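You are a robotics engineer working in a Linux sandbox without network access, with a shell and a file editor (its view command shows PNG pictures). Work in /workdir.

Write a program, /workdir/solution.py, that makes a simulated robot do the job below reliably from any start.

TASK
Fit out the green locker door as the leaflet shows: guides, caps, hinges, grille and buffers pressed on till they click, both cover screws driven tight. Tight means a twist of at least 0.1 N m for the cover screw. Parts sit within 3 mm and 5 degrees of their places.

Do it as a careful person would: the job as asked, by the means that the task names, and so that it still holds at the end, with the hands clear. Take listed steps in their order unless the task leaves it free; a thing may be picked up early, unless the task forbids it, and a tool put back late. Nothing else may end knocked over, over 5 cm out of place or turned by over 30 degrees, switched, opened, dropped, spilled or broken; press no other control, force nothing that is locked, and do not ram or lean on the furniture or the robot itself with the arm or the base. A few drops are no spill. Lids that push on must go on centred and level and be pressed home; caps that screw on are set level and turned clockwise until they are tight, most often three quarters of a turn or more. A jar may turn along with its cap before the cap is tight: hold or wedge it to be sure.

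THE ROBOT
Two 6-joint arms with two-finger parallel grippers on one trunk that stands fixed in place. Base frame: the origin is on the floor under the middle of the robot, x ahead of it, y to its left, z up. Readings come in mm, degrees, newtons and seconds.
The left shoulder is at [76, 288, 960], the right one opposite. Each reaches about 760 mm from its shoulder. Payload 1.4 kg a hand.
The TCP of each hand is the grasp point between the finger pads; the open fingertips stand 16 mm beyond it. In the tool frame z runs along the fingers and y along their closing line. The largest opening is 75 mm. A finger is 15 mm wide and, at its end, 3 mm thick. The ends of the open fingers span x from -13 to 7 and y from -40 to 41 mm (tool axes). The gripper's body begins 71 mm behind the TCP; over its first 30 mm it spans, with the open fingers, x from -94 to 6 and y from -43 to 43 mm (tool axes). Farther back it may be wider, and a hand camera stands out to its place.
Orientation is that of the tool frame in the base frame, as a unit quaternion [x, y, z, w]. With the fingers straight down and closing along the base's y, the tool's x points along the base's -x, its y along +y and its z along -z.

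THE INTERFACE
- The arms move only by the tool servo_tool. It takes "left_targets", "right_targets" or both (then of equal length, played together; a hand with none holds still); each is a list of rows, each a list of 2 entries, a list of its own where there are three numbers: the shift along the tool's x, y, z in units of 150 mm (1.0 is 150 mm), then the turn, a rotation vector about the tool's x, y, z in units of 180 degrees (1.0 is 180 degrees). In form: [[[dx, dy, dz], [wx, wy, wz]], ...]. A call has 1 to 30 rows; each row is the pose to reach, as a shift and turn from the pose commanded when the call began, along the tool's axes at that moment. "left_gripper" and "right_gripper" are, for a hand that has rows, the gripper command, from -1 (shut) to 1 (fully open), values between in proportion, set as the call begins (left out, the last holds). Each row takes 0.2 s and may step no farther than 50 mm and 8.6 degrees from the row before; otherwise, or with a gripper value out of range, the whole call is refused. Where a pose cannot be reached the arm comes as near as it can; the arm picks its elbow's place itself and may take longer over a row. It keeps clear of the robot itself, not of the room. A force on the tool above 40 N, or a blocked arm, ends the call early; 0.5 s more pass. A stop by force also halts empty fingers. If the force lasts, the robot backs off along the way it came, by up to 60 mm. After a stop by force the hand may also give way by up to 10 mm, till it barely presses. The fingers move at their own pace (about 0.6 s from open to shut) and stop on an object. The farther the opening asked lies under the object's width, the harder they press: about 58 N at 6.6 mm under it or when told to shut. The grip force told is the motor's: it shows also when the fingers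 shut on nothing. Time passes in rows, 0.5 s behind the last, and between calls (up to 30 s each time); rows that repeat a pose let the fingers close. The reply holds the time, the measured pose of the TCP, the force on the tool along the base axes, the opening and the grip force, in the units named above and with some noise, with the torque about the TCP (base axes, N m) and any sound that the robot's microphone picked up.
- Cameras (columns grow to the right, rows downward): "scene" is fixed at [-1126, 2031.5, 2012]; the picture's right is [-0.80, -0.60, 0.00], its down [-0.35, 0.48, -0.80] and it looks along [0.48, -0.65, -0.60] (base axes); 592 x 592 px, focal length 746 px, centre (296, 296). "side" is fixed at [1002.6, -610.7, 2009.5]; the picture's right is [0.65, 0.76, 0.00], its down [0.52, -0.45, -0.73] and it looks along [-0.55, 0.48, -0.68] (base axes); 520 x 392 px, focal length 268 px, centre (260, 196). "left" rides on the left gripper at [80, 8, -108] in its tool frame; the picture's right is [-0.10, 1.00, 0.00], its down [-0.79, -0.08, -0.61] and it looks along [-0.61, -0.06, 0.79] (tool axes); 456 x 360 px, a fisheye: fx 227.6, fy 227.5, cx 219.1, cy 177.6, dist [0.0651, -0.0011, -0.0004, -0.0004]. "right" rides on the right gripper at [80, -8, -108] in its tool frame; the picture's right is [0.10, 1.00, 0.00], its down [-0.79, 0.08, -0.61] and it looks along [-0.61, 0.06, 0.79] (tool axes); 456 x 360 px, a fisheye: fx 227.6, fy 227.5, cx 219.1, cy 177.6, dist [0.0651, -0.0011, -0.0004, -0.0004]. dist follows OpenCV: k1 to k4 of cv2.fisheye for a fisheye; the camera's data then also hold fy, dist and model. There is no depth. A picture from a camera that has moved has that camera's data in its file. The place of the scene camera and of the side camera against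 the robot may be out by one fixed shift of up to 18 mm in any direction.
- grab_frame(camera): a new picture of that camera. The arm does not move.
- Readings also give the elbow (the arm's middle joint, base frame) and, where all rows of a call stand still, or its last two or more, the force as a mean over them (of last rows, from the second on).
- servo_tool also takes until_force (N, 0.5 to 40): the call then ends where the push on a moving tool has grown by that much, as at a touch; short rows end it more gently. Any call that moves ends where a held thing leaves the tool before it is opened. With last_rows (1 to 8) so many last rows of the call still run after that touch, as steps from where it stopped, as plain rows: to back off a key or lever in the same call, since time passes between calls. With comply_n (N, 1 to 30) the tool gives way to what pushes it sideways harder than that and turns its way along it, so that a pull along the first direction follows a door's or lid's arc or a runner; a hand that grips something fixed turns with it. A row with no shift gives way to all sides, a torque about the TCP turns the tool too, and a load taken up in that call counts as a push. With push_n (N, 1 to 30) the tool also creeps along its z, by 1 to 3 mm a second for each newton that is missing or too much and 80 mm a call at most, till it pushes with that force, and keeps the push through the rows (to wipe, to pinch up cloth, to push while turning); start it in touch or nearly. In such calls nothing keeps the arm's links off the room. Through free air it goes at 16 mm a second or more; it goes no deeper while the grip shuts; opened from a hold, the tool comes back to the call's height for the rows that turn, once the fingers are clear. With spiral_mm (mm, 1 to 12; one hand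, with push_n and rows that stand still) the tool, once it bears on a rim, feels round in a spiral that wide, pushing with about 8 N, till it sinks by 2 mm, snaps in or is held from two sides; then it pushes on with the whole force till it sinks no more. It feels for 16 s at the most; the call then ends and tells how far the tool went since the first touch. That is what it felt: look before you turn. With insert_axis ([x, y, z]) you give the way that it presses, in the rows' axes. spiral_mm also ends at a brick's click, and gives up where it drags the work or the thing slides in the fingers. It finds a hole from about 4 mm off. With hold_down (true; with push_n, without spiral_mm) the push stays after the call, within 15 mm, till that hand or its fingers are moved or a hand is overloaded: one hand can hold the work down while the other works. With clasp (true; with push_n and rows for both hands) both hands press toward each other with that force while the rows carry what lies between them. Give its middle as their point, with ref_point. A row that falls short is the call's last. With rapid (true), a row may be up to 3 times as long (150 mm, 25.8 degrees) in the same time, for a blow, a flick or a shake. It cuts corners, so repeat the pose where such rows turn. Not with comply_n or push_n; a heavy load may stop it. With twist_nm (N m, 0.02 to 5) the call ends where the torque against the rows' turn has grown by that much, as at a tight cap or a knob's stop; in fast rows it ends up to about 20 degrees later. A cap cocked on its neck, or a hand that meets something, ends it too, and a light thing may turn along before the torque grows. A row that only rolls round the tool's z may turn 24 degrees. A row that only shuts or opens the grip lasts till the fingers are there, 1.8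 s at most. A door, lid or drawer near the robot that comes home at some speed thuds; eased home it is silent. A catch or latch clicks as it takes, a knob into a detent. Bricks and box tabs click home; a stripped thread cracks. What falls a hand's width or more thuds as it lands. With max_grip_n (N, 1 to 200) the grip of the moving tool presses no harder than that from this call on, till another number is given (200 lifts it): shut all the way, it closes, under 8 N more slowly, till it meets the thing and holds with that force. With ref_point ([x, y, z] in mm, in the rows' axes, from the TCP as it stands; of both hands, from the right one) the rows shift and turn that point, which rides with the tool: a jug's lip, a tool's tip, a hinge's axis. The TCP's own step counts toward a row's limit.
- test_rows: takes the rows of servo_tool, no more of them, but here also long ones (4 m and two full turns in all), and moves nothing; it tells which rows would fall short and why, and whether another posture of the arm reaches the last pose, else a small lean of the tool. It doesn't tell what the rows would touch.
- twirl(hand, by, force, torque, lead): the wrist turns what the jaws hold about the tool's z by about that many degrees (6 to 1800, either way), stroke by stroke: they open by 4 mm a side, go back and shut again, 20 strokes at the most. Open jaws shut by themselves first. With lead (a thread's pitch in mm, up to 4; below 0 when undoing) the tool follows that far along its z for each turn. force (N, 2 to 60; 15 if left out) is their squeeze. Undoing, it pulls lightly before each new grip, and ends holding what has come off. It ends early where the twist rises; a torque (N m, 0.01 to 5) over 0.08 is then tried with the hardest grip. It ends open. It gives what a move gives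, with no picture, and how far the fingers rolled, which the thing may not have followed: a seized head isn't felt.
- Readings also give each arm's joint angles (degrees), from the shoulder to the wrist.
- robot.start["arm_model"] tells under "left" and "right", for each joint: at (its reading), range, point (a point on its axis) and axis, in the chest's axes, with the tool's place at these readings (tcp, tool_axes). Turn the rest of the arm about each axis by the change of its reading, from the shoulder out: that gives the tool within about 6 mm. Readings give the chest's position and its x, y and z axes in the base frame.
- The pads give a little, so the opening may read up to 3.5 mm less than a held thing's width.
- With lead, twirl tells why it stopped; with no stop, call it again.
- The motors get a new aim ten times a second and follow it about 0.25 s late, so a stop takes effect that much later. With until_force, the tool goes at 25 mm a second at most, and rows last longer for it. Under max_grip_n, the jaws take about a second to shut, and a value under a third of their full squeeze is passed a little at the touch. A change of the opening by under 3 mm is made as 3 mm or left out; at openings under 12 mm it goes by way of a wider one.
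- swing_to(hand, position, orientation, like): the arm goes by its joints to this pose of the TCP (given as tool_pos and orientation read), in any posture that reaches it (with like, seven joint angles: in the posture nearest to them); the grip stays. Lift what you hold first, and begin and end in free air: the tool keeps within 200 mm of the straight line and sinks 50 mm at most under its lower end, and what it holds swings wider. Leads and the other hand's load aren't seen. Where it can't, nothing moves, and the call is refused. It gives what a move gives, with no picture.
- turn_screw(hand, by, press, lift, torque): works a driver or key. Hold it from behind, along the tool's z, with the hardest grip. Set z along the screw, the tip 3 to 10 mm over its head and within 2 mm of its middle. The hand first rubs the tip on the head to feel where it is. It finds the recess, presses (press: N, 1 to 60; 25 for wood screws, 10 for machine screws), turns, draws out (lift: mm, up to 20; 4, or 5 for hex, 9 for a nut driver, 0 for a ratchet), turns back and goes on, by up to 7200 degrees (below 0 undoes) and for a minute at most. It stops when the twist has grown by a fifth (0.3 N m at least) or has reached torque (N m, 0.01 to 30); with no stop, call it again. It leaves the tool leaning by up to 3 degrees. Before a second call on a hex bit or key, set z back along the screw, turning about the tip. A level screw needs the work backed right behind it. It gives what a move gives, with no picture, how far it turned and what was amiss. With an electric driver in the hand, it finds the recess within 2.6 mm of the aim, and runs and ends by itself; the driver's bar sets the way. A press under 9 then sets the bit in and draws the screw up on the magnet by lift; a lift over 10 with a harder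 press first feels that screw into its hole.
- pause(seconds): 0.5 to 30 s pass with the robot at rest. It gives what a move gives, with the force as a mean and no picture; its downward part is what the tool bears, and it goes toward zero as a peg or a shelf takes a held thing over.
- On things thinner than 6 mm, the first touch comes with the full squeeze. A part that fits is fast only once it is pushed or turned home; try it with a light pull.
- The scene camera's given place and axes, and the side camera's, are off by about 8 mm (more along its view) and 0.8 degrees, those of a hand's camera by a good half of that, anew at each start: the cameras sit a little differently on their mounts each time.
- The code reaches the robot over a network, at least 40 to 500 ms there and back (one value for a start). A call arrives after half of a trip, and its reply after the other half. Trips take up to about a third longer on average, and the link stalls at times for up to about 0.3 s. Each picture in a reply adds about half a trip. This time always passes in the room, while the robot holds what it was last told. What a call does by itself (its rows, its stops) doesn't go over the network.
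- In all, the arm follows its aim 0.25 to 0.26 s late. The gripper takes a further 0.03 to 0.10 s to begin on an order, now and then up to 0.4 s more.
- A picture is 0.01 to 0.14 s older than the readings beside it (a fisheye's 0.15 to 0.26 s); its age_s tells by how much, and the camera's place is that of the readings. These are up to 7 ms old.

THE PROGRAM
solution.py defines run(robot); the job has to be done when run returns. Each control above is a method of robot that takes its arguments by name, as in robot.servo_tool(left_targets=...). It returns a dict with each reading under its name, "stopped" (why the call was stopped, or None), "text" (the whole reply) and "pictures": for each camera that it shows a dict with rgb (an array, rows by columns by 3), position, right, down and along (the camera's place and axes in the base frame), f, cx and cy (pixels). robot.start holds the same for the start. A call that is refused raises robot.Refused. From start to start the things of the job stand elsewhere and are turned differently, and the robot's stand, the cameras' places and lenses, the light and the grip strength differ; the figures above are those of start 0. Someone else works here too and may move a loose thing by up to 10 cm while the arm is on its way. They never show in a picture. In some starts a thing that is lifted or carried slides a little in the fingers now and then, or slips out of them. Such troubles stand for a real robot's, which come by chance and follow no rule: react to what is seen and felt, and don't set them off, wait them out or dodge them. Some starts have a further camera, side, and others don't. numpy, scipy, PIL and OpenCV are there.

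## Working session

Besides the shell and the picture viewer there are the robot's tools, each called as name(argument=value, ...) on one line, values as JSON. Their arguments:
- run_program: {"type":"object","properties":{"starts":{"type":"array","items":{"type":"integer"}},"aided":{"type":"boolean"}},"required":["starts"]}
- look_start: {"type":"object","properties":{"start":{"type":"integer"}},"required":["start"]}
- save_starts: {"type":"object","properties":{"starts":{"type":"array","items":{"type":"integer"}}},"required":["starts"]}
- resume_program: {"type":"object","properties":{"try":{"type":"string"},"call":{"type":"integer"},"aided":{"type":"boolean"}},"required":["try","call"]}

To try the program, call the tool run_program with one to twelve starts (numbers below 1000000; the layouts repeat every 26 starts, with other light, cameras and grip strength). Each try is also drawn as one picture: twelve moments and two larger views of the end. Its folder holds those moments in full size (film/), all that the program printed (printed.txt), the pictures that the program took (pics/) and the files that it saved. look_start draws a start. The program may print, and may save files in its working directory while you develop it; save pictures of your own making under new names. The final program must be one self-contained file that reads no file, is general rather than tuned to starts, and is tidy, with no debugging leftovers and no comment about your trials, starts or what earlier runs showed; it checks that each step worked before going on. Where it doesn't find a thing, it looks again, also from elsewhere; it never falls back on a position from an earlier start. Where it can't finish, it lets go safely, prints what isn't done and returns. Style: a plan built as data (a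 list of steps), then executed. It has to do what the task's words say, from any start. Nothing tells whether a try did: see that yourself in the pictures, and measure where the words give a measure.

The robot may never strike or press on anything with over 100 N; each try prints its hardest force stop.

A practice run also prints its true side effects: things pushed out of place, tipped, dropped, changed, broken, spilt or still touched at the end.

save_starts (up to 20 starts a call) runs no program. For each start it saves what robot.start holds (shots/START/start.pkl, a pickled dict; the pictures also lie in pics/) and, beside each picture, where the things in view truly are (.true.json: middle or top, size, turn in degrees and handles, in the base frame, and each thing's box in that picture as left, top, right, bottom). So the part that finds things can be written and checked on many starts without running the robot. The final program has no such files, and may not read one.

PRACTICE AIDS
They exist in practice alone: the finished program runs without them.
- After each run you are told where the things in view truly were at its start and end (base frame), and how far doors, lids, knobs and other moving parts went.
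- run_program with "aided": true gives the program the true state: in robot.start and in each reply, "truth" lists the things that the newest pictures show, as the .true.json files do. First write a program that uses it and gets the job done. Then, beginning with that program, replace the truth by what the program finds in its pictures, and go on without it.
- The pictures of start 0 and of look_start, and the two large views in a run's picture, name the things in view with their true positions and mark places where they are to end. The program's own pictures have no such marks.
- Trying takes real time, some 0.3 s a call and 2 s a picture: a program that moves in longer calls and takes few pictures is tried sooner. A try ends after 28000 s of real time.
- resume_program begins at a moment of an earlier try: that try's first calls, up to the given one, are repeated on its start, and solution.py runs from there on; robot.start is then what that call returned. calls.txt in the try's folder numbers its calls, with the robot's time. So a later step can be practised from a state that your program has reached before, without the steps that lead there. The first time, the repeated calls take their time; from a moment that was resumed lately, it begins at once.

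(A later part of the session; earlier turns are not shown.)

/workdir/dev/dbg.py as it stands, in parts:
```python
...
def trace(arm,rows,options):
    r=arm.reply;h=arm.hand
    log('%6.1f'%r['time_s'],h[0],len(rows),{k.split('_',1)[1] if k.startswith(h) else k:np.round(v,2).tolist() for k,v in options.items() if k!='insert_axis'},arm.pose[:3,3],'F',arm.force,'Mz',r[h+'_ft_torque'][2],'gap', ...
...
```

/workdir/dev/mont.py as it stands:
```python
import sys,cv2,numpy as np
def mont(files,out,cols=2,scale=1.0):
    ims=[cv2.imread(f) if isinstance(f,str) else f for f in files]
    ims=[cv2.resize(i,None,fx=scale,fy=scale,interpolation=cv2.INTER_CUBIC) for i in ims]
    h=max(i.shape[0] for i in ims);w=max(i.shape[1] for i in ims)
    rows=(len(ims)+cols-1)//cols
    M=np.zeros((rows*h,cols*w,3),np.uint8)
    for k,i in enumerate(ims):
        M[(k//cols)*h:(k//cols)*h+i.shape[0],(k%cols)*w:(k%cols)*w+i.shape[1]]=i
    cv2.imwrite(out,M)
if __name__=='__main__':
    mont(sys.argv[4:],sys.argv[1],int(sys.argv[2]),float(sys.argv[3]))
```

```bash
cd /workdir; cat > dev/t.sh <<'EOF'
# t.sh RUNDIR FROM TO : the steps' log without the routine lines
sed -n "/^# ${2:-0} /,/^# ${3:-end} /p" /workdir/runs/$1*/trace.txt | grep -v -E -e '^ +[0-9.]+ [lr] [0-9]+ \{(.gripper.: -?[0-9.]+)?\} .*[0-9] +$' -e '   way [0-9]+ 0$' -e '   pic ' -e '      rough' ${X:+-e "$X"} | sed -e 's/  */ /g' -e 's/\[ /[/g' -e "s/'//g" -e 's/stopped in row [0-9]* ([a-z]* hand): //' -e 's/; the commanded pose is now.* the [a-z]* tool went/ went/' | cut -c1-${W:-200}
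EOF
sh dev/t.sh 023_start9
```

```text
# 0 fit lock case call 62 real 126 cpu 74
 fetch 0.6 [-140.2 245.6 4.8] l p0 pad2 pitch4 sl0
 look [-0.6 0.6 0.6 0. 0.1 -0.1] ok 0.73
 recheck True 474/1.68/2.04 [0.2 -0.1 -0.4 -0. -0. -0.2] 410/1.52/1.62 398/1.52/2.17 444/1.70/2.41
 eased [0.1 -0.2 0.1 -0. -0.2 0.2]
 166.2 l 4 {push_n: 1.5} [-140.1 245.6 17.8] F [-0.2 -1.5 5.3] Mz 0.02 gap 65.8 0.0 
 deliver 0 [-55. 0. 2.8]
 look [-1.9 -1.5 -0.4 0.1 0.2 -0.2] ok 0.77
 inhand False 445/1.23/1.62 [-0.2 -0.4 -0.6 -0.8 -0. 0.1] 443/1.23/1.59 [-0.4 -0.5 -0.7 -0.9 0.4 -0.2]
 eased [0.2 -0. -0.9 -0.1 0.1 0.3]
 183.1 l 10 {push_n: 5.0} [-54.4 1.1 20.1] F [-1. 0.1 7. ] Mz 0.02 gap 49.7 51.5 
 height [0.3 -0. -1.3 -0.1 0.1 0.2] of 12.0
 184.8 l 5 {push_n: 1.0} [-54.4 1.1 20.1] F [-9.5 6.9 1.2] Mz 0.03 gap 49.7 51.2 
 height [0.3 0. -1.4 -0.1 0.1 0.2] of 12.0
 look [0.4 0.3 -0.2 0.1 -0. -0. ] ok 0.75
 inspect True False 404/1.49/1.68 [0.2 -0.2 -0.9 -0.5 -0.1 -0.2] 406/1.51/1.70 [0.1 -0.4 -1.3 -0.7 -0.1 -0.1]
# 1 fit follower call 85 real 165 cpu 76
 fetch 0.3 [-64.9 224.9 12. ] l p0 pad2 pitch10 sl0
 look [-0.1 0.2 0.9 -0.1 -0.1 0. ] ok 0.69
 recheck True 33/0.65/0.84 [0.1 -0.1 -0.8 -0. 0.2 0.6] 17/0.29/0.46
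 eased [0.8 -0.2 1. 0.2 0.1 0.1]
 deliver 0 [-55. 0. 2.8]
 213.4 l 13 {} [-51.4 9.6 89.4] F [-7.6 7.7 -0.1] Mz 0.07 gap 6.9 51.0 left hand out of reach, approached as far as the arm can: row 5 (row 5: joint 6 at its end (1 is at the shoulder); short by 3.0 m
 look [1.2 -0.3 0.3 -0.2 -0.1 0. ] ok 0.83
 inhand False 27/0.23/1.28 [0.8 0.8 0.7 1.8 -2.2 -0.9] 27/0.24/1.22 [-1.3 0.4 1.2 0.4 3.9 -1.1]
 MISHAP the follower sits badly in the fingers
 deliver None None
 look [0.2 -0. 0.2 -0.1 0. -0.1] ok 0.75
 inhand False 28/0.35/1.24 [-0.2 -0.1 -0.1 -0.1 0.4 0.6] 28/0.35/1.24 [0.6 1.7 -0.9 3.1 -0.5 1.3]
 232.4 l 7 {push_n: 2.0} [10.7 83.7 36.3] F [6.8 -2.3 3.3] Mz 0.04 gap 6.9 50.9 
 fetch 0.3 [11.2 84.1 14.4] l p0 pad2 pitch9 sl0
 look [-0.1 -0.3 0.3 -0.1 -0.1 -0.1] ok 0.72
 recheck True 63/0.70/1.76 [0.1 0.9 0.3 -0. 0. 0.2] 30/0.53/0.80
 eased [-3.3 2. -3.1 0.2 0.6 0.3]
 MISHAP the fingers missed the follower
 look [-0. -0.1 -0.4 -0.1 0.2 -0.1] ok 0.61
 look [0.1 -0.4 1.2 -0. -0.1 0.1] ok 0.73
 look [0.4 0.8 0. 0. -0. 0.1] ok 0.78
 follower [9. 87. 15.] True 242/0.61/1.47 t0 241/0.61/1.48 t1 112/0.18/0.86 t178 111/0.18/0.85 t179
found follower [9. 87. 15.] 242/0.61/1.47 True
 fetch 0.3 [8.6 86.7 14.9] l p0 pad2 pitch24 sl0
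 look [0.1 -0.1 0.4 -0.1 -0.1 -0. ] ok 0.68
 recheck True 60/0.54/1.76 [0.2 0.2 0.2 -0. 0. -0.1]
 eased [1.5 -0.5 1.6 -0.2 -0.3 0.3]
 deliver 0 [-55. -0. 2.8]
 look [-0.2 -0.2 -0.1 -0. -0. -0.1] ok 0.72
 inhand False 32/0.71/1.40 [1. -0.6 0.6 -1. -1.5 -0.3] 35/0.71/1.47 [-0. -0.6 1.1 -1.3 -0.8 -0.6]
 eased [-0.3 0.3 -0.2 -0.7 -1.3 -0.7]
 319.3 l 10 {push_n: 5.0} [-60.1 0.5 34.5] F [0.5 -0.5 7.7] Mz 0.0 gap 6.9 51.2 
 height [0.5 -0. -0.5 -0.7 -1.4 -0.9] of 9.0
 321.0 l 5 {push_n: 1.0} [-60. 0.5 34.4] F [-0.6 -1.1 3.7] Mz 0.05 gap 6.9 50.5 
 height [0.5 0. -0.5 -0.7 -1.3 -0.9] of 9.0
 look [0.1 -0.1 -0.4 0. 0.1 0.1] ok 0.58
 inspect True False 53/0.62/1.58 [0.3 -0.1 0.2 0. 0.7 -0.3] 53/0.62/1.52 [-0.2 -0. 0.6 -0. 1.3 -0.3]
# 2 fit barrel call 152 real 251 cpu 86
 fetch 0.3 [4.9 223.7 14.3] l p0 pad2 pitch5 sl0
 look [0.2 0.4 0.8 0.2 -0.1 -0. ] ok 0.64
 recheck True 52/0.97/1.49 [0.2 0.4 0.2 -0. -0. -1.1] 6/-0.48/0.66 19/0.09/0.71 32/0.40/1.23
 eased [0.1 0.5 -0.7 0.2 -0.3 0.1]
 deliver 0 [-55. 22. 2.8]
 look [-1. -0.7 -0.6 0. 0.1 -0.1] ok 0.79
 inhand False 42/0.20/1.77 [-0.1 -1.5 -0.1 0.3 -0. 0.8] 42/0.21/1.77 [-0.1 -1.6 -0.3 0.3 0. 0.9]
 eased [-0.1 0.4 -0.1 0.5 0.3 0.8]
 355.3 l 10 {push_n: 5.0} [-55.2 24.5 39. ] F [-5.8 4.9 7.7] Mz 0.05 gap 14.3 50.7 
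 height [-0.4 1.2 8. 0.6 0.3 0.8] of 8.8
 372.2 l 10 {push_n: 8.0, spiral_mm: 4} [-56.3 24.3 38.1] F [4.6 -4.1 10.3] Mz 0.06 gap 14.3 51.0 the left tool went since the first touch: [0.2, 0.3, 0.0]
 373.9 l 5 {push_n: 1.0} [-55.6 23.8 39.5] F [-7.7 7. 2.5] Mz -0.02 gap 14.3 50.7 
 height [-0.3 0.7 8.5 1. -0.9 -0.1] of 8.8
 MISHAP the barrel did not find its seat
 deliver 0 [-55. 22. 2.8]
 look [-0. 0.1 -0. -0.1 0. -0.1] ok 0.79
 inhand False 38/0.15/1.62 [-0.3 -0.3 -0.4 0.1 0.7 -0.5] 38/0.15/1.61 [-0.5 -0.5 -0.7 0.1 0.9 -0.8]
 eased [0.4 -0.5 0.7 -0.8 1. -0.1]
 389.6 l 10 {push_n: 5.0} [-54.9 24.5 33.5] F [-3.6 2.2 6.9] Mz -0.03 gap 14.3 50.9 
 height [-0.4 0.2 2.1 -0.6 1. -0.1] of 8.8
 406.5 l 10 {push_n: 8.0, spiral_mm: 4} [-53.8 26.9 29.8] F [-8.1 1.4 8.6] Mz 0.03 gap 14.3 50.5 the left tool went since the first touch: [0.6, 0.7, -2.5]
 408.3 l 5 {push_n: 1.0} [-53.6 26.5 31.2] F [-9.1 2.9 3.1] Mz 0.09 gap 14.3 51.0 
 height [1.1 1.6 -0.2 -1.8 0.5 0.1] of 8.8
 look [0.1 -0.1 -0.1 0. -0. 0. ] ok 0.77
 inspect True False 27/0.55/0.87 [0.3 0.1 -0.1 0.5 -0. 0.1] 22/0.34/0.75 [0.6 2.7 2.5 4.9 -0.6 -0.3]
# 3 fit dead bolt call 190 real 344 cpu 90
 fetch inf [164.1 280.1 -4.6] l p1 pad4 pitch40 sl0
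 rough [np.float64(0.4), np.float64(0.4), np.float64(0.4)]
 look [0.5 0.8 0.5 0. -0.2 -0.1] ok 0.56
 recheck True 68/0.93/1.12 [0.3 0.8 0.1 -0. 0. -0.9] 49/0.53/1.09 27/0.41/0.54 28/0.43/0.59
 eased [0.3 0.6 0.6 -0.1 0.1 -0.2]
 436.4 l 4 {push_n: 1.5} [157.5 279.7 5.3] F [-14. 0.2 8.5] Mz 0.07 gap 44.2 0.1 
 deliver None None
 look [-1.5 -1.1 0.4 0.1 0.2 -0.1] ok 0.55
 inhand False 44/0.54/1.12 [-0.1 -0.4 -1.2 -0.2 -1.3 1.2] 42/0.53/1.04 [1.4 -0.8 -2.9 -2.1 -3.5 0.8]
 449.9 l 7 {push_n: 2.0} [8.2 82.3 25.1] F [0.7 0.1 5.6] Mz 0.07 gap 37.3 50.5 
 fetch inf [11.5 84.4 9.6] l p1 pad3 pitch11 sl0
 rough [np.float64(0.4), np.float64(0.4), np.float64(0.4)]
 look [-0.5 0. -0.3 -0.1 0. -0. ] ok 0.68
 recheck True 48/0.72/1.07 [0.6 -0.9 0.1 0. -0. -1.3] 27/0.08/0.84 11/-0.15/0.43 19/-0.06/0.62
 eased [-0.9 0.4 -0.7 -0.1 -0.1 -0.1]
 467.6 l 4 {push_n: 1.5} [8.6 81.4 20.1] F [8.8 -4. 5. ] Mz 0.04 gap 44.4 0.1 
 deliver None None
 look [-0.3 -0.2 -0.2 0. -0. 0. ] ok 0.74
 inhand False 65/0.36/1.64 [-0.2 0.5 0.4 -2.1 -0.7 0.8] 64/0.34/1.64 [-0.1 1.3 1.5 -1.8 -1. 1.3]
 481.8 l 7 {push_n: 2.0} [7.9 85.6 21. ] F [-9.5 6. 5.9] Mz 0.05 gap 37.3 51.1 
 fetch 2.9 [10.1 84. 9.6] r p1 pad4 pitch49 sl0
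 look [-1. 0.7 0.2 0. 0. 0.3] ok 0.76
 recheck True 41/-0.09/1.76 [0.4 0.6 -0. -0. 0. -0.2] 27/-0.19/1.11 5/-0.48/0.69 0/-0.69/0.76
 eased [0.4 1.1 -0.5 0.6 0.2 0.4]
 505.4 r 4 {push_n: 1.5} [15.3 69.8 17.8] F [-6.8 -4.2 5.6] Mz -0.05 gap 29.7 0.1 
 deliver None [-168.9 -400.5 -0. ]
 look [-0.7 2.1 -0.2 -0.1 0.1 0.2] ok 0.73
 inhand False 27/0.77/1.24 [-1.3 0.2 -3. 2.5 1.2 0.4] 27/0.85/1.22 [-0.4 1.4 -6.2 6.1 -0.1 0.1]
 525.4 r 7 {push_n: 2.0} [-177.8 -405.4 29.9] F [2.8 -6. 2.9] Mz 0.07 gap 12.9 51.0 
 fetch 0.4 [-173.5 -396.2 7.7] r p0 pad2 pitch-9 sl0
 look [1.6 -0.3 0.7 -0.1 -0.2 -0.1] ok 0.75
 recheck True 43/1.27/0.97 [1.4 0.6 0.2 -0. -0. -1.8] 34/1.21/0.72 24/0.84/0.42 24/0.84/0.42
 eased [-0.3 0.3 0.3 0.1 0.1 -0.3]
 deliver 0 [-55. -26. 4.8]
 look [-1.2 0.4 -0.9 0.1 -0.1 0.2] ok 0.75
 inhand False 28/0.56/1.20 [-0.1 0.8 0.2 -0.2 -0.7 2.7] 28/0.57/1.22 [-0.1 0.5 0.1 -0.8 -0.7 2.2]
 eased [0.3 0.1 0.4 -0. -0.5 1.5]
 561.9 r 10 {push_n: 5.0} [-61.7 -25.9 38.5] F [9.5 4. 7.5] Mz 0.08 gap 12.7 51.4 
 height [-0.3 0.9 6.7 0.2 -0.3 1.3] of 7.3
 578.8 r 10 {push_n: 8.0, spiral_mm: 4} [-59.7 -26.5 37.4] F [-1.8 -1.9 10.2] Mz 0.14 gap 12.7 51.0 the right tool went since the first touch: [-0.6, 0.1, -0.2]
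 580.6 r 5 {push_n: 1.0} [-59.4 -26.3 38.8] F [-2.5 -0.7 2.6] Mz -0.13 gap 12.7 50.7 
 height [0.9 0.6 6.8 0.6 2. 0.3] of 7.3
 MISHAP the dead bolt did not find its seat
 deliver 0 [-55. -26. 4.8]
 look [-0.1 -0.9 -0.9 0. 0.1 0. ] ok 0.75
 inhand False 25/0.43/1.10 [0.4 0.2 0.6 -0.2 -2.8 -1.2] 26/0.43/1.15 [0. -0.2 1.7 -1. -2.8 -2.2]
 eased [1.4 1.3 1.8 0.5 -2.8 -1.3]
 596.7 r 10 {push_n: 5.0} [-61.1 -25.2 38.3] F [2.3 0.6 5.9] Mz -0.02 gap 12.7 50.5 
 height [0.1 2. 7. 0.9 -1.9 -1.5] of 7.3
 606.9 r 10 {push_n: 8.0, spiral_mm: 4} [-60.8 -23.6 33.5] F [10.7 5.8 2.4] Mz 0.07 gap 12.7 51.2 it sank and bears again, or is held from two sides went since the first touch: [-0.8, 1.7, -5.9]
 608.6 r 5 {push_n: 1.0} [-60.9 -23.7 33.2] F [10.4 4.6 5.2] Mz 0.05 gap 12.7 50.6 
 height [-0.8 3.3 1.6 0.2 0.5 -0.9] of 7.3
 look [-0.4 -1.7 0. 0.1 0. -0. ] ok 0.77
 inspect True False 21/0.72/0.78 [-1. 0.3 -0.1 0.2 0.7 -2.5] 24/0.64/0.71 [-2.2 1.1 2.1 -0.3 2.7 -0.2]
# 4 fit rod guide call 284 real 508 cpu 107
 fetch 2.6 [-16.9 305.1 8.3] l p0 pad2 pitch0 sl0
 look [0.3 -0.7 -0.1 0. -0.1 -0.1] ok 0.65
 recheck True 105/1.71/2.07 [0.4 -0.2 -0.1 -0. 0. -0.3] 59/1.24/0.96
 eased [-0.4 0.3 -0.7 0.1 -0.1 -0.2]
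 deliver None [-135.7 276.1 7.8]
 look [-0.2 -0.1 0.4 -0.2 0. -0. ] ok 0.68
 inhand False 86/1.66/1.44 [0.2 0.2 -0.1 -1.2 -0.2 0.1] 86/1.68/1.44 [0.2 0.7 -0.9 -1.3 -0.6 -0.2]
 655.8 l 7 {push_n: 2.0} [-136.6 288.8 18.4] F [-4.2 0.4 6.8] Mz -0.06 gap 25.1 51.3 
 fetch 1.0 [-136.5 287.4 7.6] l p1 pad3 pitch-35 sl0
 look [0.3 -0.2 0.3 -0.1 -0.2 -0.1] ok 0.66
 recheck True 92/1.78/2.12 [-0.4 -0.1 0.1 0. -0. 0.3] 61/1.32/1.22
 eased [0. -0.4 0.8 -0.3 0.1 0.3]
 672.2 l 4 {push_n: 1.5} [-137. 300.4 18.5] F [-0.6 0.7 6.6] Mz -0.07 gap 42.1 0.1 
 deliver 0 [-70. 135. 2.8]
 look [-0.7 -0.2 -0.2 -0.1 0.2 -0. ] ok 0.54
 inhand False 31/0.17/1.25 [-0.4 -1.4 -0.7 -2.7 0.2 -1.4] 33/0.04/1.29 [0. 1.4 -0.9 -3.9 -0.3 -0.6]
 eased [-0.2 0.1 0.1 -2.3 0.6 -1.2]
 696.0 l 10 {push_n: 5.0} [-70.4 144.4 27.8] F [-4.9 4.5 10.2] Mz -0.06 gap 25.1 51.0 
 height [-1. -2.9 -0.1 -3. 0.8 -1.4] of 4.6
 height [-1. -2.9 -0.1 -3. 0.8 -1.4] of 4.6
 698.3 l 8 {push_n: 22.0} [-71.3 143. 24.8] F [-1.4 13.1 20.5] Mz 0.11 gap 25.1 51.0 heard: snap
 700.0 l 5 {push_n: 1.0} [-69.7 144.5 27.6] F [3.4 3.9 -0.9] Mz 0.01 gap 25.1 51.1 
 height [-0.3 -2.9 -0.3 -3.2 0.8 -1.2] of 4.6
 look [-0.2 0. -0.4 0.1 -0. 0.1] ok 0.69
 inspect True True 46/0.75/1.12 [-0.1 -0.1 -0.4 -1.5 0.8 0.4] 47/0.74/1.10 [-0. -0.9 -0.4 -3. 0.5 0.9]
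# 5 fit rod guide call 328 real 588 cpu 123
 fetch inf [93.8 440. 3.5] 
 rough [np.float64(0.6), np.float64(0.6), np.float64(0.6)]
 look [0.4 -0.5 -0.1 0.2 -0. 0.1] ok 0.76
 recheck True 104/1.42/1.70 [0.6 -0.4 -0.2 0. -0. -0.9] 57/1.02/0.81
 eased [0.5 -0. 0.2 0.2 0.1 -0.1]
 720.9 l 4 {push_n: 1.5} [89.8 441.7 15.2] F [-5.7 -1.2 4.4] Mz 0.01 gap 42.1 0.2 
 deliver None None
 look [-0.5 0.3 -0.1 -0.1 0. -0.1] ok 0.68
 inhand False 87/1.28/1.17 [0.4 0.7 -0.7 1.9 2.3 3. ] 60/0.79/0.73 [2.8 4.4 -0. 11.7 -3.5 1.8]
 736.6 l 7 {push_n: 2.0} [11.9 82.4 27.8] F [6.7 -5.1 6.2] Mz 0.03 gap 35.6 50.5 
 fetch 2.5 [14.1 81.9 10.4] l p1 pad4 pitch45 sl0
 look [-0.1 0.1 0.9 -0.1 -0.1 0.1] ok 0.65
 recheck False 35/0.74/0.57 [-1.7 0.7 -0.2 -0. 0. -1.9] 21/0.40/0.48
 MISHAP the rod guide does not lie as it did
 look [-0. 0.8 -0.3 0. 0.1 0. ] ok 0.63
 look [-0. 0.8 0.2 -0. -0.1 0.1] ok 0.75
 look [-0.1 1.1 -0. -0.1 0.1 0. ] ok 0.73
 rod guide [9. 84. 11.] True 347/1.35/1.60 t89 348/1.33/1.63 t90 219/1.00/0.93 t90 219/0.99/0.90 t90
found rod guide [9. 84. 11.] 347/1.35/1.60 True
 fetch 2.4 [9.1 83.7 11.1] l p1 pad3 pitch44 sl0
 look [-0.3 0.2 -0.2 0. -0.1 0. ] ok 0.62
 recheck True 66/1.18/1.06 [-0.5 0.9 0.3 -0. 0. -0.4]
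 eased [0.4 0.1 -0.1 -0.1 0.4 0.1]
 deliver None [-151.7 223.5 -0. ]
 look [0.1 0.1 -0.5 -0.1 -0.2 -0.1] ok 0.75
 inhand False 56/1.54/1.34 [0.2 0.6 0.1 1.3 -0.5 -0.4] 55/1.52/1.23 [0.5 0.6 -0.4 1.6 -1.2 -0.4]
 816.5 l 7 {push_n: 2.0} [-147.1 230.7 32.7] F [0.4 0. 13.6] Mz -0.37 gap 25.3 51.0 
 fetch 0.2 [-151.4 223. 11.2] r p1 pad1 pitch24 sl0
 look [-0.4 0.1 -1.1 -0.1 -0.1 0.2] ok 0.64
 recheck True 60/1.50/0.65 [0.1 -1.4 -0.2 0. -0. -1.6]
 eased [0.4 -0.4 0.5 -0.1 -0.2 -0.1]
 deliver 0 [-40. -135. 2.8]
 look [-0.5 0.5 0.5 0.1 -0. 0. ] ok 0.66
 inhand False 31/0.73/0.51 [-0. 1.7 0.3 -1.6 0.1 0.2] 21/0.66/0.25 [-0.6 10.4 -4.8 25.3 0.8 1.5]
 eased [-1.1 -0.5 -0.9 -1. 0.4 -0.3]
 864.0 r 10 {push_n: 5.0} [-41.7 -136.9 31.6] F [-2.5 -0.5 8.1] Mz -0.01 gap 25.3 50.8 
 height [-2. 0.7 3. -0.3 0.8 -0.3] of 4.6
 868.4 r 10 {push_n: 22.0, spiral_mm: 4} [-40.5 -137.9 27.3] F [-2.3 -0.3 6. ] Mz -0.04 gap 25.3 51.1 it sank and bears again, or is held from two sides went since the first touch: [1.2, -1.6, -4.6] |
 870.1 r 5 {push_n: 1.0} [-40.6 -137.9 27.2] F [1. -0.2 5.2] Mz -0.11 gap 25.3 51.3 
 height [-1. -0.4 -1.4 -0.4 1.1 -0.5] of 4.6
 look [0.5 -2. -0.1 -0. 0. -0.3] ok 0.67
 inspect True True 37/0.47/0.95 [0.1 -0.2 -0.3 1.2 0.3 -0.5] 38/0.49/0.95 [0. 0.4 -0.7 2.1 0.1 -0.2]
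# end real 691 cpu 144
```

```bash
cd /workdir; X='^   (look|eased)' sh dev/t.sh 023_start12 0 3; grep '^#' runs/023_start12/trace.txt
```

```text
# 0 fit lock case call 62 real 134 cpu 84
 fetch 1.1 [-105.6 418.1 4.6] l p1 pad2 pitch0 sl0
 recheck True 322/1.24/1.61 [0. 0.1 -1.2 0. -0. 0.4] 250/1.11/1.22 260/1.17/1.52 295/1.27/1.90
 149.9 l 4 {push_n: 1.5} [-122.2 412. 16.3] F [-4.8 -1.5 7.7] Mz 0.0 gap 65.7 0.0 
 deliver 0 [-55. 0. 2.8]
 inhand False 361/1.13/1.62 [-0.1 -0.8 -0.5 -0.1 -0.7 0.8] 361/1.13/1.62 [-0.1 -0.9 -0.6 -0.2 -0.7 0.8]
 169.6 l 10 {push_n: 5.0} [-53.9 19.9 32. ] F [4.6 -3.7 6.5] Mz 0.01 gap 50.0 52.3 
 height [0.6 0.8 10.9 0.3 -0.5 -0.1] of 12.0
 186.4 l 10 {push_n: 8.0, spiral_mm: 4} [-55. 21. 30.1] F [5.9 -5.3 10.7] Mz 0.08 gap 49.8 51.2 the left tool went since the first touch: [0.1, 0.3, -0.1]
 187.9 l 5 {push_n: 1.0} [-54.6 20.8 31.9] F [-7.3 7.2 2.6] Mz -0.02 gap 49.8 51.0 
 height [0.4 1.8 10.7 0.7 -2.3 -0.5] of 12.0
 MISHAP the lock case did not find its seat
 deliver 0 [-55. 0. 2.8]
 inhand False 358/1.16/1.48 [-0.2 -0.2 0.2 -2.2 -0.2 -0.7] 357/1.16/1.47 [-0.3 -0.3 0.2 -2.3 -0.1 -0.7]
 202.7 l 10 {push_n: 5.0} [-53.8 19.5 20.3] F [6.7 -6.6 6.7] Mz 0.01 gap 49.8 51.2 
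 height [0.7 0.1 -0.6 -1.9 -0.7 -0. ] of 12.0
 204.2 l 5 {push_n: 1.0} [-53.5 19.3 20.4] F [-9.7 8.9 1.8] Mz -0.08 gap 49.8 51.8 
 height [1. -0.1 -0.4 -1.8 -0.7 -0. ] of 12.0
 inspect True False 372/1.45/1.84 [-0.5 -0.3 -0.6 -0.7 -0.1 -0. ] 372/1.45/1.83 [-0.5 -0.5 -0.8 -0.8 -0.2 -0. ]
# 1 fit follower call 105 real 212 cpu 87
 fetch 0.4 [-64.9 224.8 12.7] l p0 pad2 pitch9 sl-1
 recheck True 30/0.62/0.82 [-0.2 -0.3 -1.4 0.7 1.5 -1. ] 15/0.30/0.44
 deliver 0 [-55. 0. 2.8]
 230.2 l 13 {} [-52.8 9.9 88.2] F [-5.5 5.7 0.2] Mz 0.06 gap 6.7 51.8 left hand out of reach, approached as far as the arm can: row 5 (row 5: joint 6 at its end (1 is at the shoulder); short by 4.0 mm
 inhand False 23/0.37/1.11 [-0.4 0.4 0.5 0.2 1.5 -0.2] 24/0.32/1.15 [1.2 0.8 3.6 -0.1 2.8 -0.1]
 MISHAP the follower sits badly in the fingers
 deliver None None
 inhand False 22/0.40/1.03 [-0.3 -0.2 -0.1 -0. 0.1 -0.2] 22/0.40/1.05 [0.2 0.1 0.7 1.1 -1.9 -0.3]
 246.9 l 7 {push_n: 2.0} [10.7 83.6 35.3] F [-3.4 1.2 5. ] Mz -0.07 gap 6.7 51.6 
 fetch 0.3 [12. 84.5 14.4] l p0 pad2 pitch9 sl0
 recheck True 52/0.45/1.50 [1.5 1.3 0.2 0. -0. 0.7] 29/0.23/1.06
 deliver 0 [-55. 0. 2.8]
 inhand False 22/0.46/0.98 [-0.8 -0.4 0.2 -0.7 2.6 -0.1] 22/0.43/0.97 [-1.4 -0.4 1.8 -1.1 1.2 -0.4]
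 276.2 l 10 {push_n: 5.0} [-57.4 0.3 36.2] F [-6.3 5.5 8.1] Mz 0.0 gap 6.9 51.9 
 height [-1.5 -0. -0.8 -0.6 2.2 -0.5] of 9.3
 277.8 l 5 {push_n: 1.0} [-57.4 0.3 36.1] F [-9.4 6.7 3.6] Mz -0.01 gap 6.9 52.2 
 height [-1.5 -0. -0.8 -0.6 2.2 -0.5] of 9.3
 inspect True False 50/0.50/1.47 [-0.4 -0. -0. -0.6 0.7 -0.7] 46/0.41/1.38 [-1.8 -0.1 1.6 -4.4 3.3 -0.9]
# 2 fit barrel call 153 real 271 cpu 92
 fetch 0.3 [-144.8 214. 14.3] l p0 pad2 pitch5 sl0
 recheck True 49/1.04/1.47 [-0.1 0.2 0.1 0. -0. -2. ] 6/-0.34/0.75 20/0.34/0.75 31/0.55/1.22
 deliver 0 [-55. 22. 2.8]
 inhand False 27/-0.19/1.19 [-0.4 -0.3 -0.2 -0.3 0.7 0.3] 27/-0.20/1.19 [-0.4 -0.5 -0.6 -0.1 0.7 0.3]
 315.8 l 10 {push_n: 5.0} [-55.8 24.6 40.7] F [-4.3 3.5 7.9] Mz 0.0 gap 14.3 52.3 
 height [-1. 1.2 7.8 0.1 0.2 0.1] of 9.0
 332.5 l 10 {push_n: 8.0, spiral_mm: 4} [-57.1 24.2 39.7] F [5.1 -4.3 11.2] Mz 0.06 gap 14.3 52.1 the left tool went since the first touch: [0.2, 0.4, 0.0]
 334.1 l 5 {push_n: 1.0} [-56.3 23.8 41.5] F [1.1 -1.2 2.9] Mz -0.07 gap 14.3 51.6 
 height [-1. 0.4 8.5 0.1 -0.8 -0.8] of 9.0
 MISHAP the barrel did not find its seat
 deliver 0 [-55. 22. 2.8]
 inhand False 36/-0.05/1.52 [0.1 0. -0.1 0.5 -0.4 0.2] 37/-0.04/1.53 [0.2 -0. -0.3 0.6 -0.6 0.3]
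 348.3 l 10 {push_n: 5.0} [-56. 24.6 41.6] F [-7.8 7.4 6.6] Mz 0.07 gap 14.3 52.0 
 height [-1.4 1. 8.6 0.3 0.5 0.6] of 9.0
 365.2 l 10 {push_n: 8.0, spiral_mm: 4} [-56.9 24.3 41.1] F [6.1 -4.6 11.4] Mz 0.07 gap 14.3 52.1 the left tool went since the first touch: [0.2, 0.4, 0.0]
 366.8 l 5 {push_n: 1.0} [-56.5 24. 42.1] F [-7.5 6.7 1. ] Mz -0.01 gap 14.3 51.9 
 height [-1.5 0.6 9. 0.5 -0.4 -0.4] of 9.0
 MISHAP the barrel did not find its seat
 deliver None None
 inhand False 21/-0.52/1.24 [-0.3 -0.3 -0.3 0.1 -0.3 0.2] 12/-0.75/1.02 [3.9 3.8 1.5 10.3 -11.2 -0.1]
 378.9 l 7 {push_n: 2.0} [12.7 81.7 32.8] F [-5.3 2.5 3.1] Mz 0.04 gap 14.3 52.1 
 fetch 0.5 [13.8 83.2 16.2] r p0 pad2 pitch24 sl0
 recheck False 22/-0.51/1.30 [1.2 1.8 0.2 -0. 0. -0.5] -2/-1.10/0.57 5/-0.79/0.58 8/-0.81/0.93
 MISHAP the barrel does not lie as it did
# FAILED a barrel is nowhere to be seen
# 3 fit dead bolt call 303 real 483 cpu 121
# surveyed 21 real 134 cpu 84
# 0 fit lock case call 62 real 134 cpu 84
# 1 fit follower call 105 real 212 cpu 87
# 2 fit barrel call 153 real 271 cpu 92
# FAILED a barrel is nowhere to be seen
# 3 fit dead bolt call 303 real 483 cpu 121
# 4 fit rod guide call 328 real 538 cpu 123
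# 5 fit rod guide call 369 real 636 cpu 137
# end real 685 cpu 150
```

```bash
cd /workdir; cat > dev/m.py <<'EOF'
import sys,glob,cv2
from mont import mont
d=glob.glob('/workdir/runs/'+sys.argv[1]+'*')[0];fs=sorted(glob.glob(d+'/o/*.png'))
ks=[]
for a in sys.argv[2:]:
    if '-' in a: x,y=map(int,a.split('-'));ks+=range(x,y+1)
    elif a.isdigit(): ks.append(int(a))
    else: ks+=[int(f.split('/')[-1][:3]) for f in fs if a in f.split('/')[-1]]
ims=[]
for k in ks:
    for f in fs:
        if int(f.split('/')[-1][:3])==k:
            im=cv2.imread(f);s=260/max(im.shape[:2]);ims.append(cv2.resize(im,None,fx=s,fy=s,interpolation=cv2.INTER_AREA))
mont(ims,'/workdir/v/a.png',min(5,len(ims)),1)
EOF
cd dev; python m.py 023_start12 1-15; grep -n -B12 'eased \[-3.3' ../runs/023_start9/trace.txt | cut -c1-160
```

```text
232- 238.4 l 1 {} [ 8.5 84.9 62.8] F [ 1.  -0.2 -3. ] Mz 0.05 gap 23.7 0.0  
233-   way 3 0
234- 243.9 l 24 {'gripper': -0.36} [  0.8 102.9  97.8] F [ 0.5  0.3 -0.3] Mz 0.03 gap 23.7 0.0  
235- 246.9 l 11 {'gripper': -0.36} [13.1 84.2 65. ] F [-11.    6.1   0.2] Mz 0.02 gap 23.7 0.1  
236-   look [-0.1 -0.3  0.3 -0.1 -0.1 -0.1] ok 0.72
237-  recheck True 63/0.70/1.76 [ 0.1  0.9  0.3 -0.   0.   0.2] 30/0.53/0.80
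238-   pic 7 call 110
239- 249.6 l 6 {} [12.9 86.4 42.6] F [-5.9  3.8  1.4] Mz -0.05 gap 23.7 0.1  
240- 250.5 l 1 {} [12.5 86.6 40.5] F [ 2.1 -0.6  1.4] Mz -0.06 gap 23.7 0.1  
241- 251.4 l 1 {} [13.5 85.9 39.4] F [-10.1   4.4   0.7] Mz 0.02 gap 23.7 0.0  
242- 252.4 l 1 {} [13.5 85.9 39. ] F [-5.4  2.8  1.2] Mz 0.0 gap 23.7 0.1  
243- 253.3 l 1 {} [ 8.9 88.6 33.2] F [ 3.3 -2.8  0.5] Mz 0.07 gap 23.7 0.1  
244:   eased [-3.3  2.  -3.1  0.2  0.6  0.3]
```

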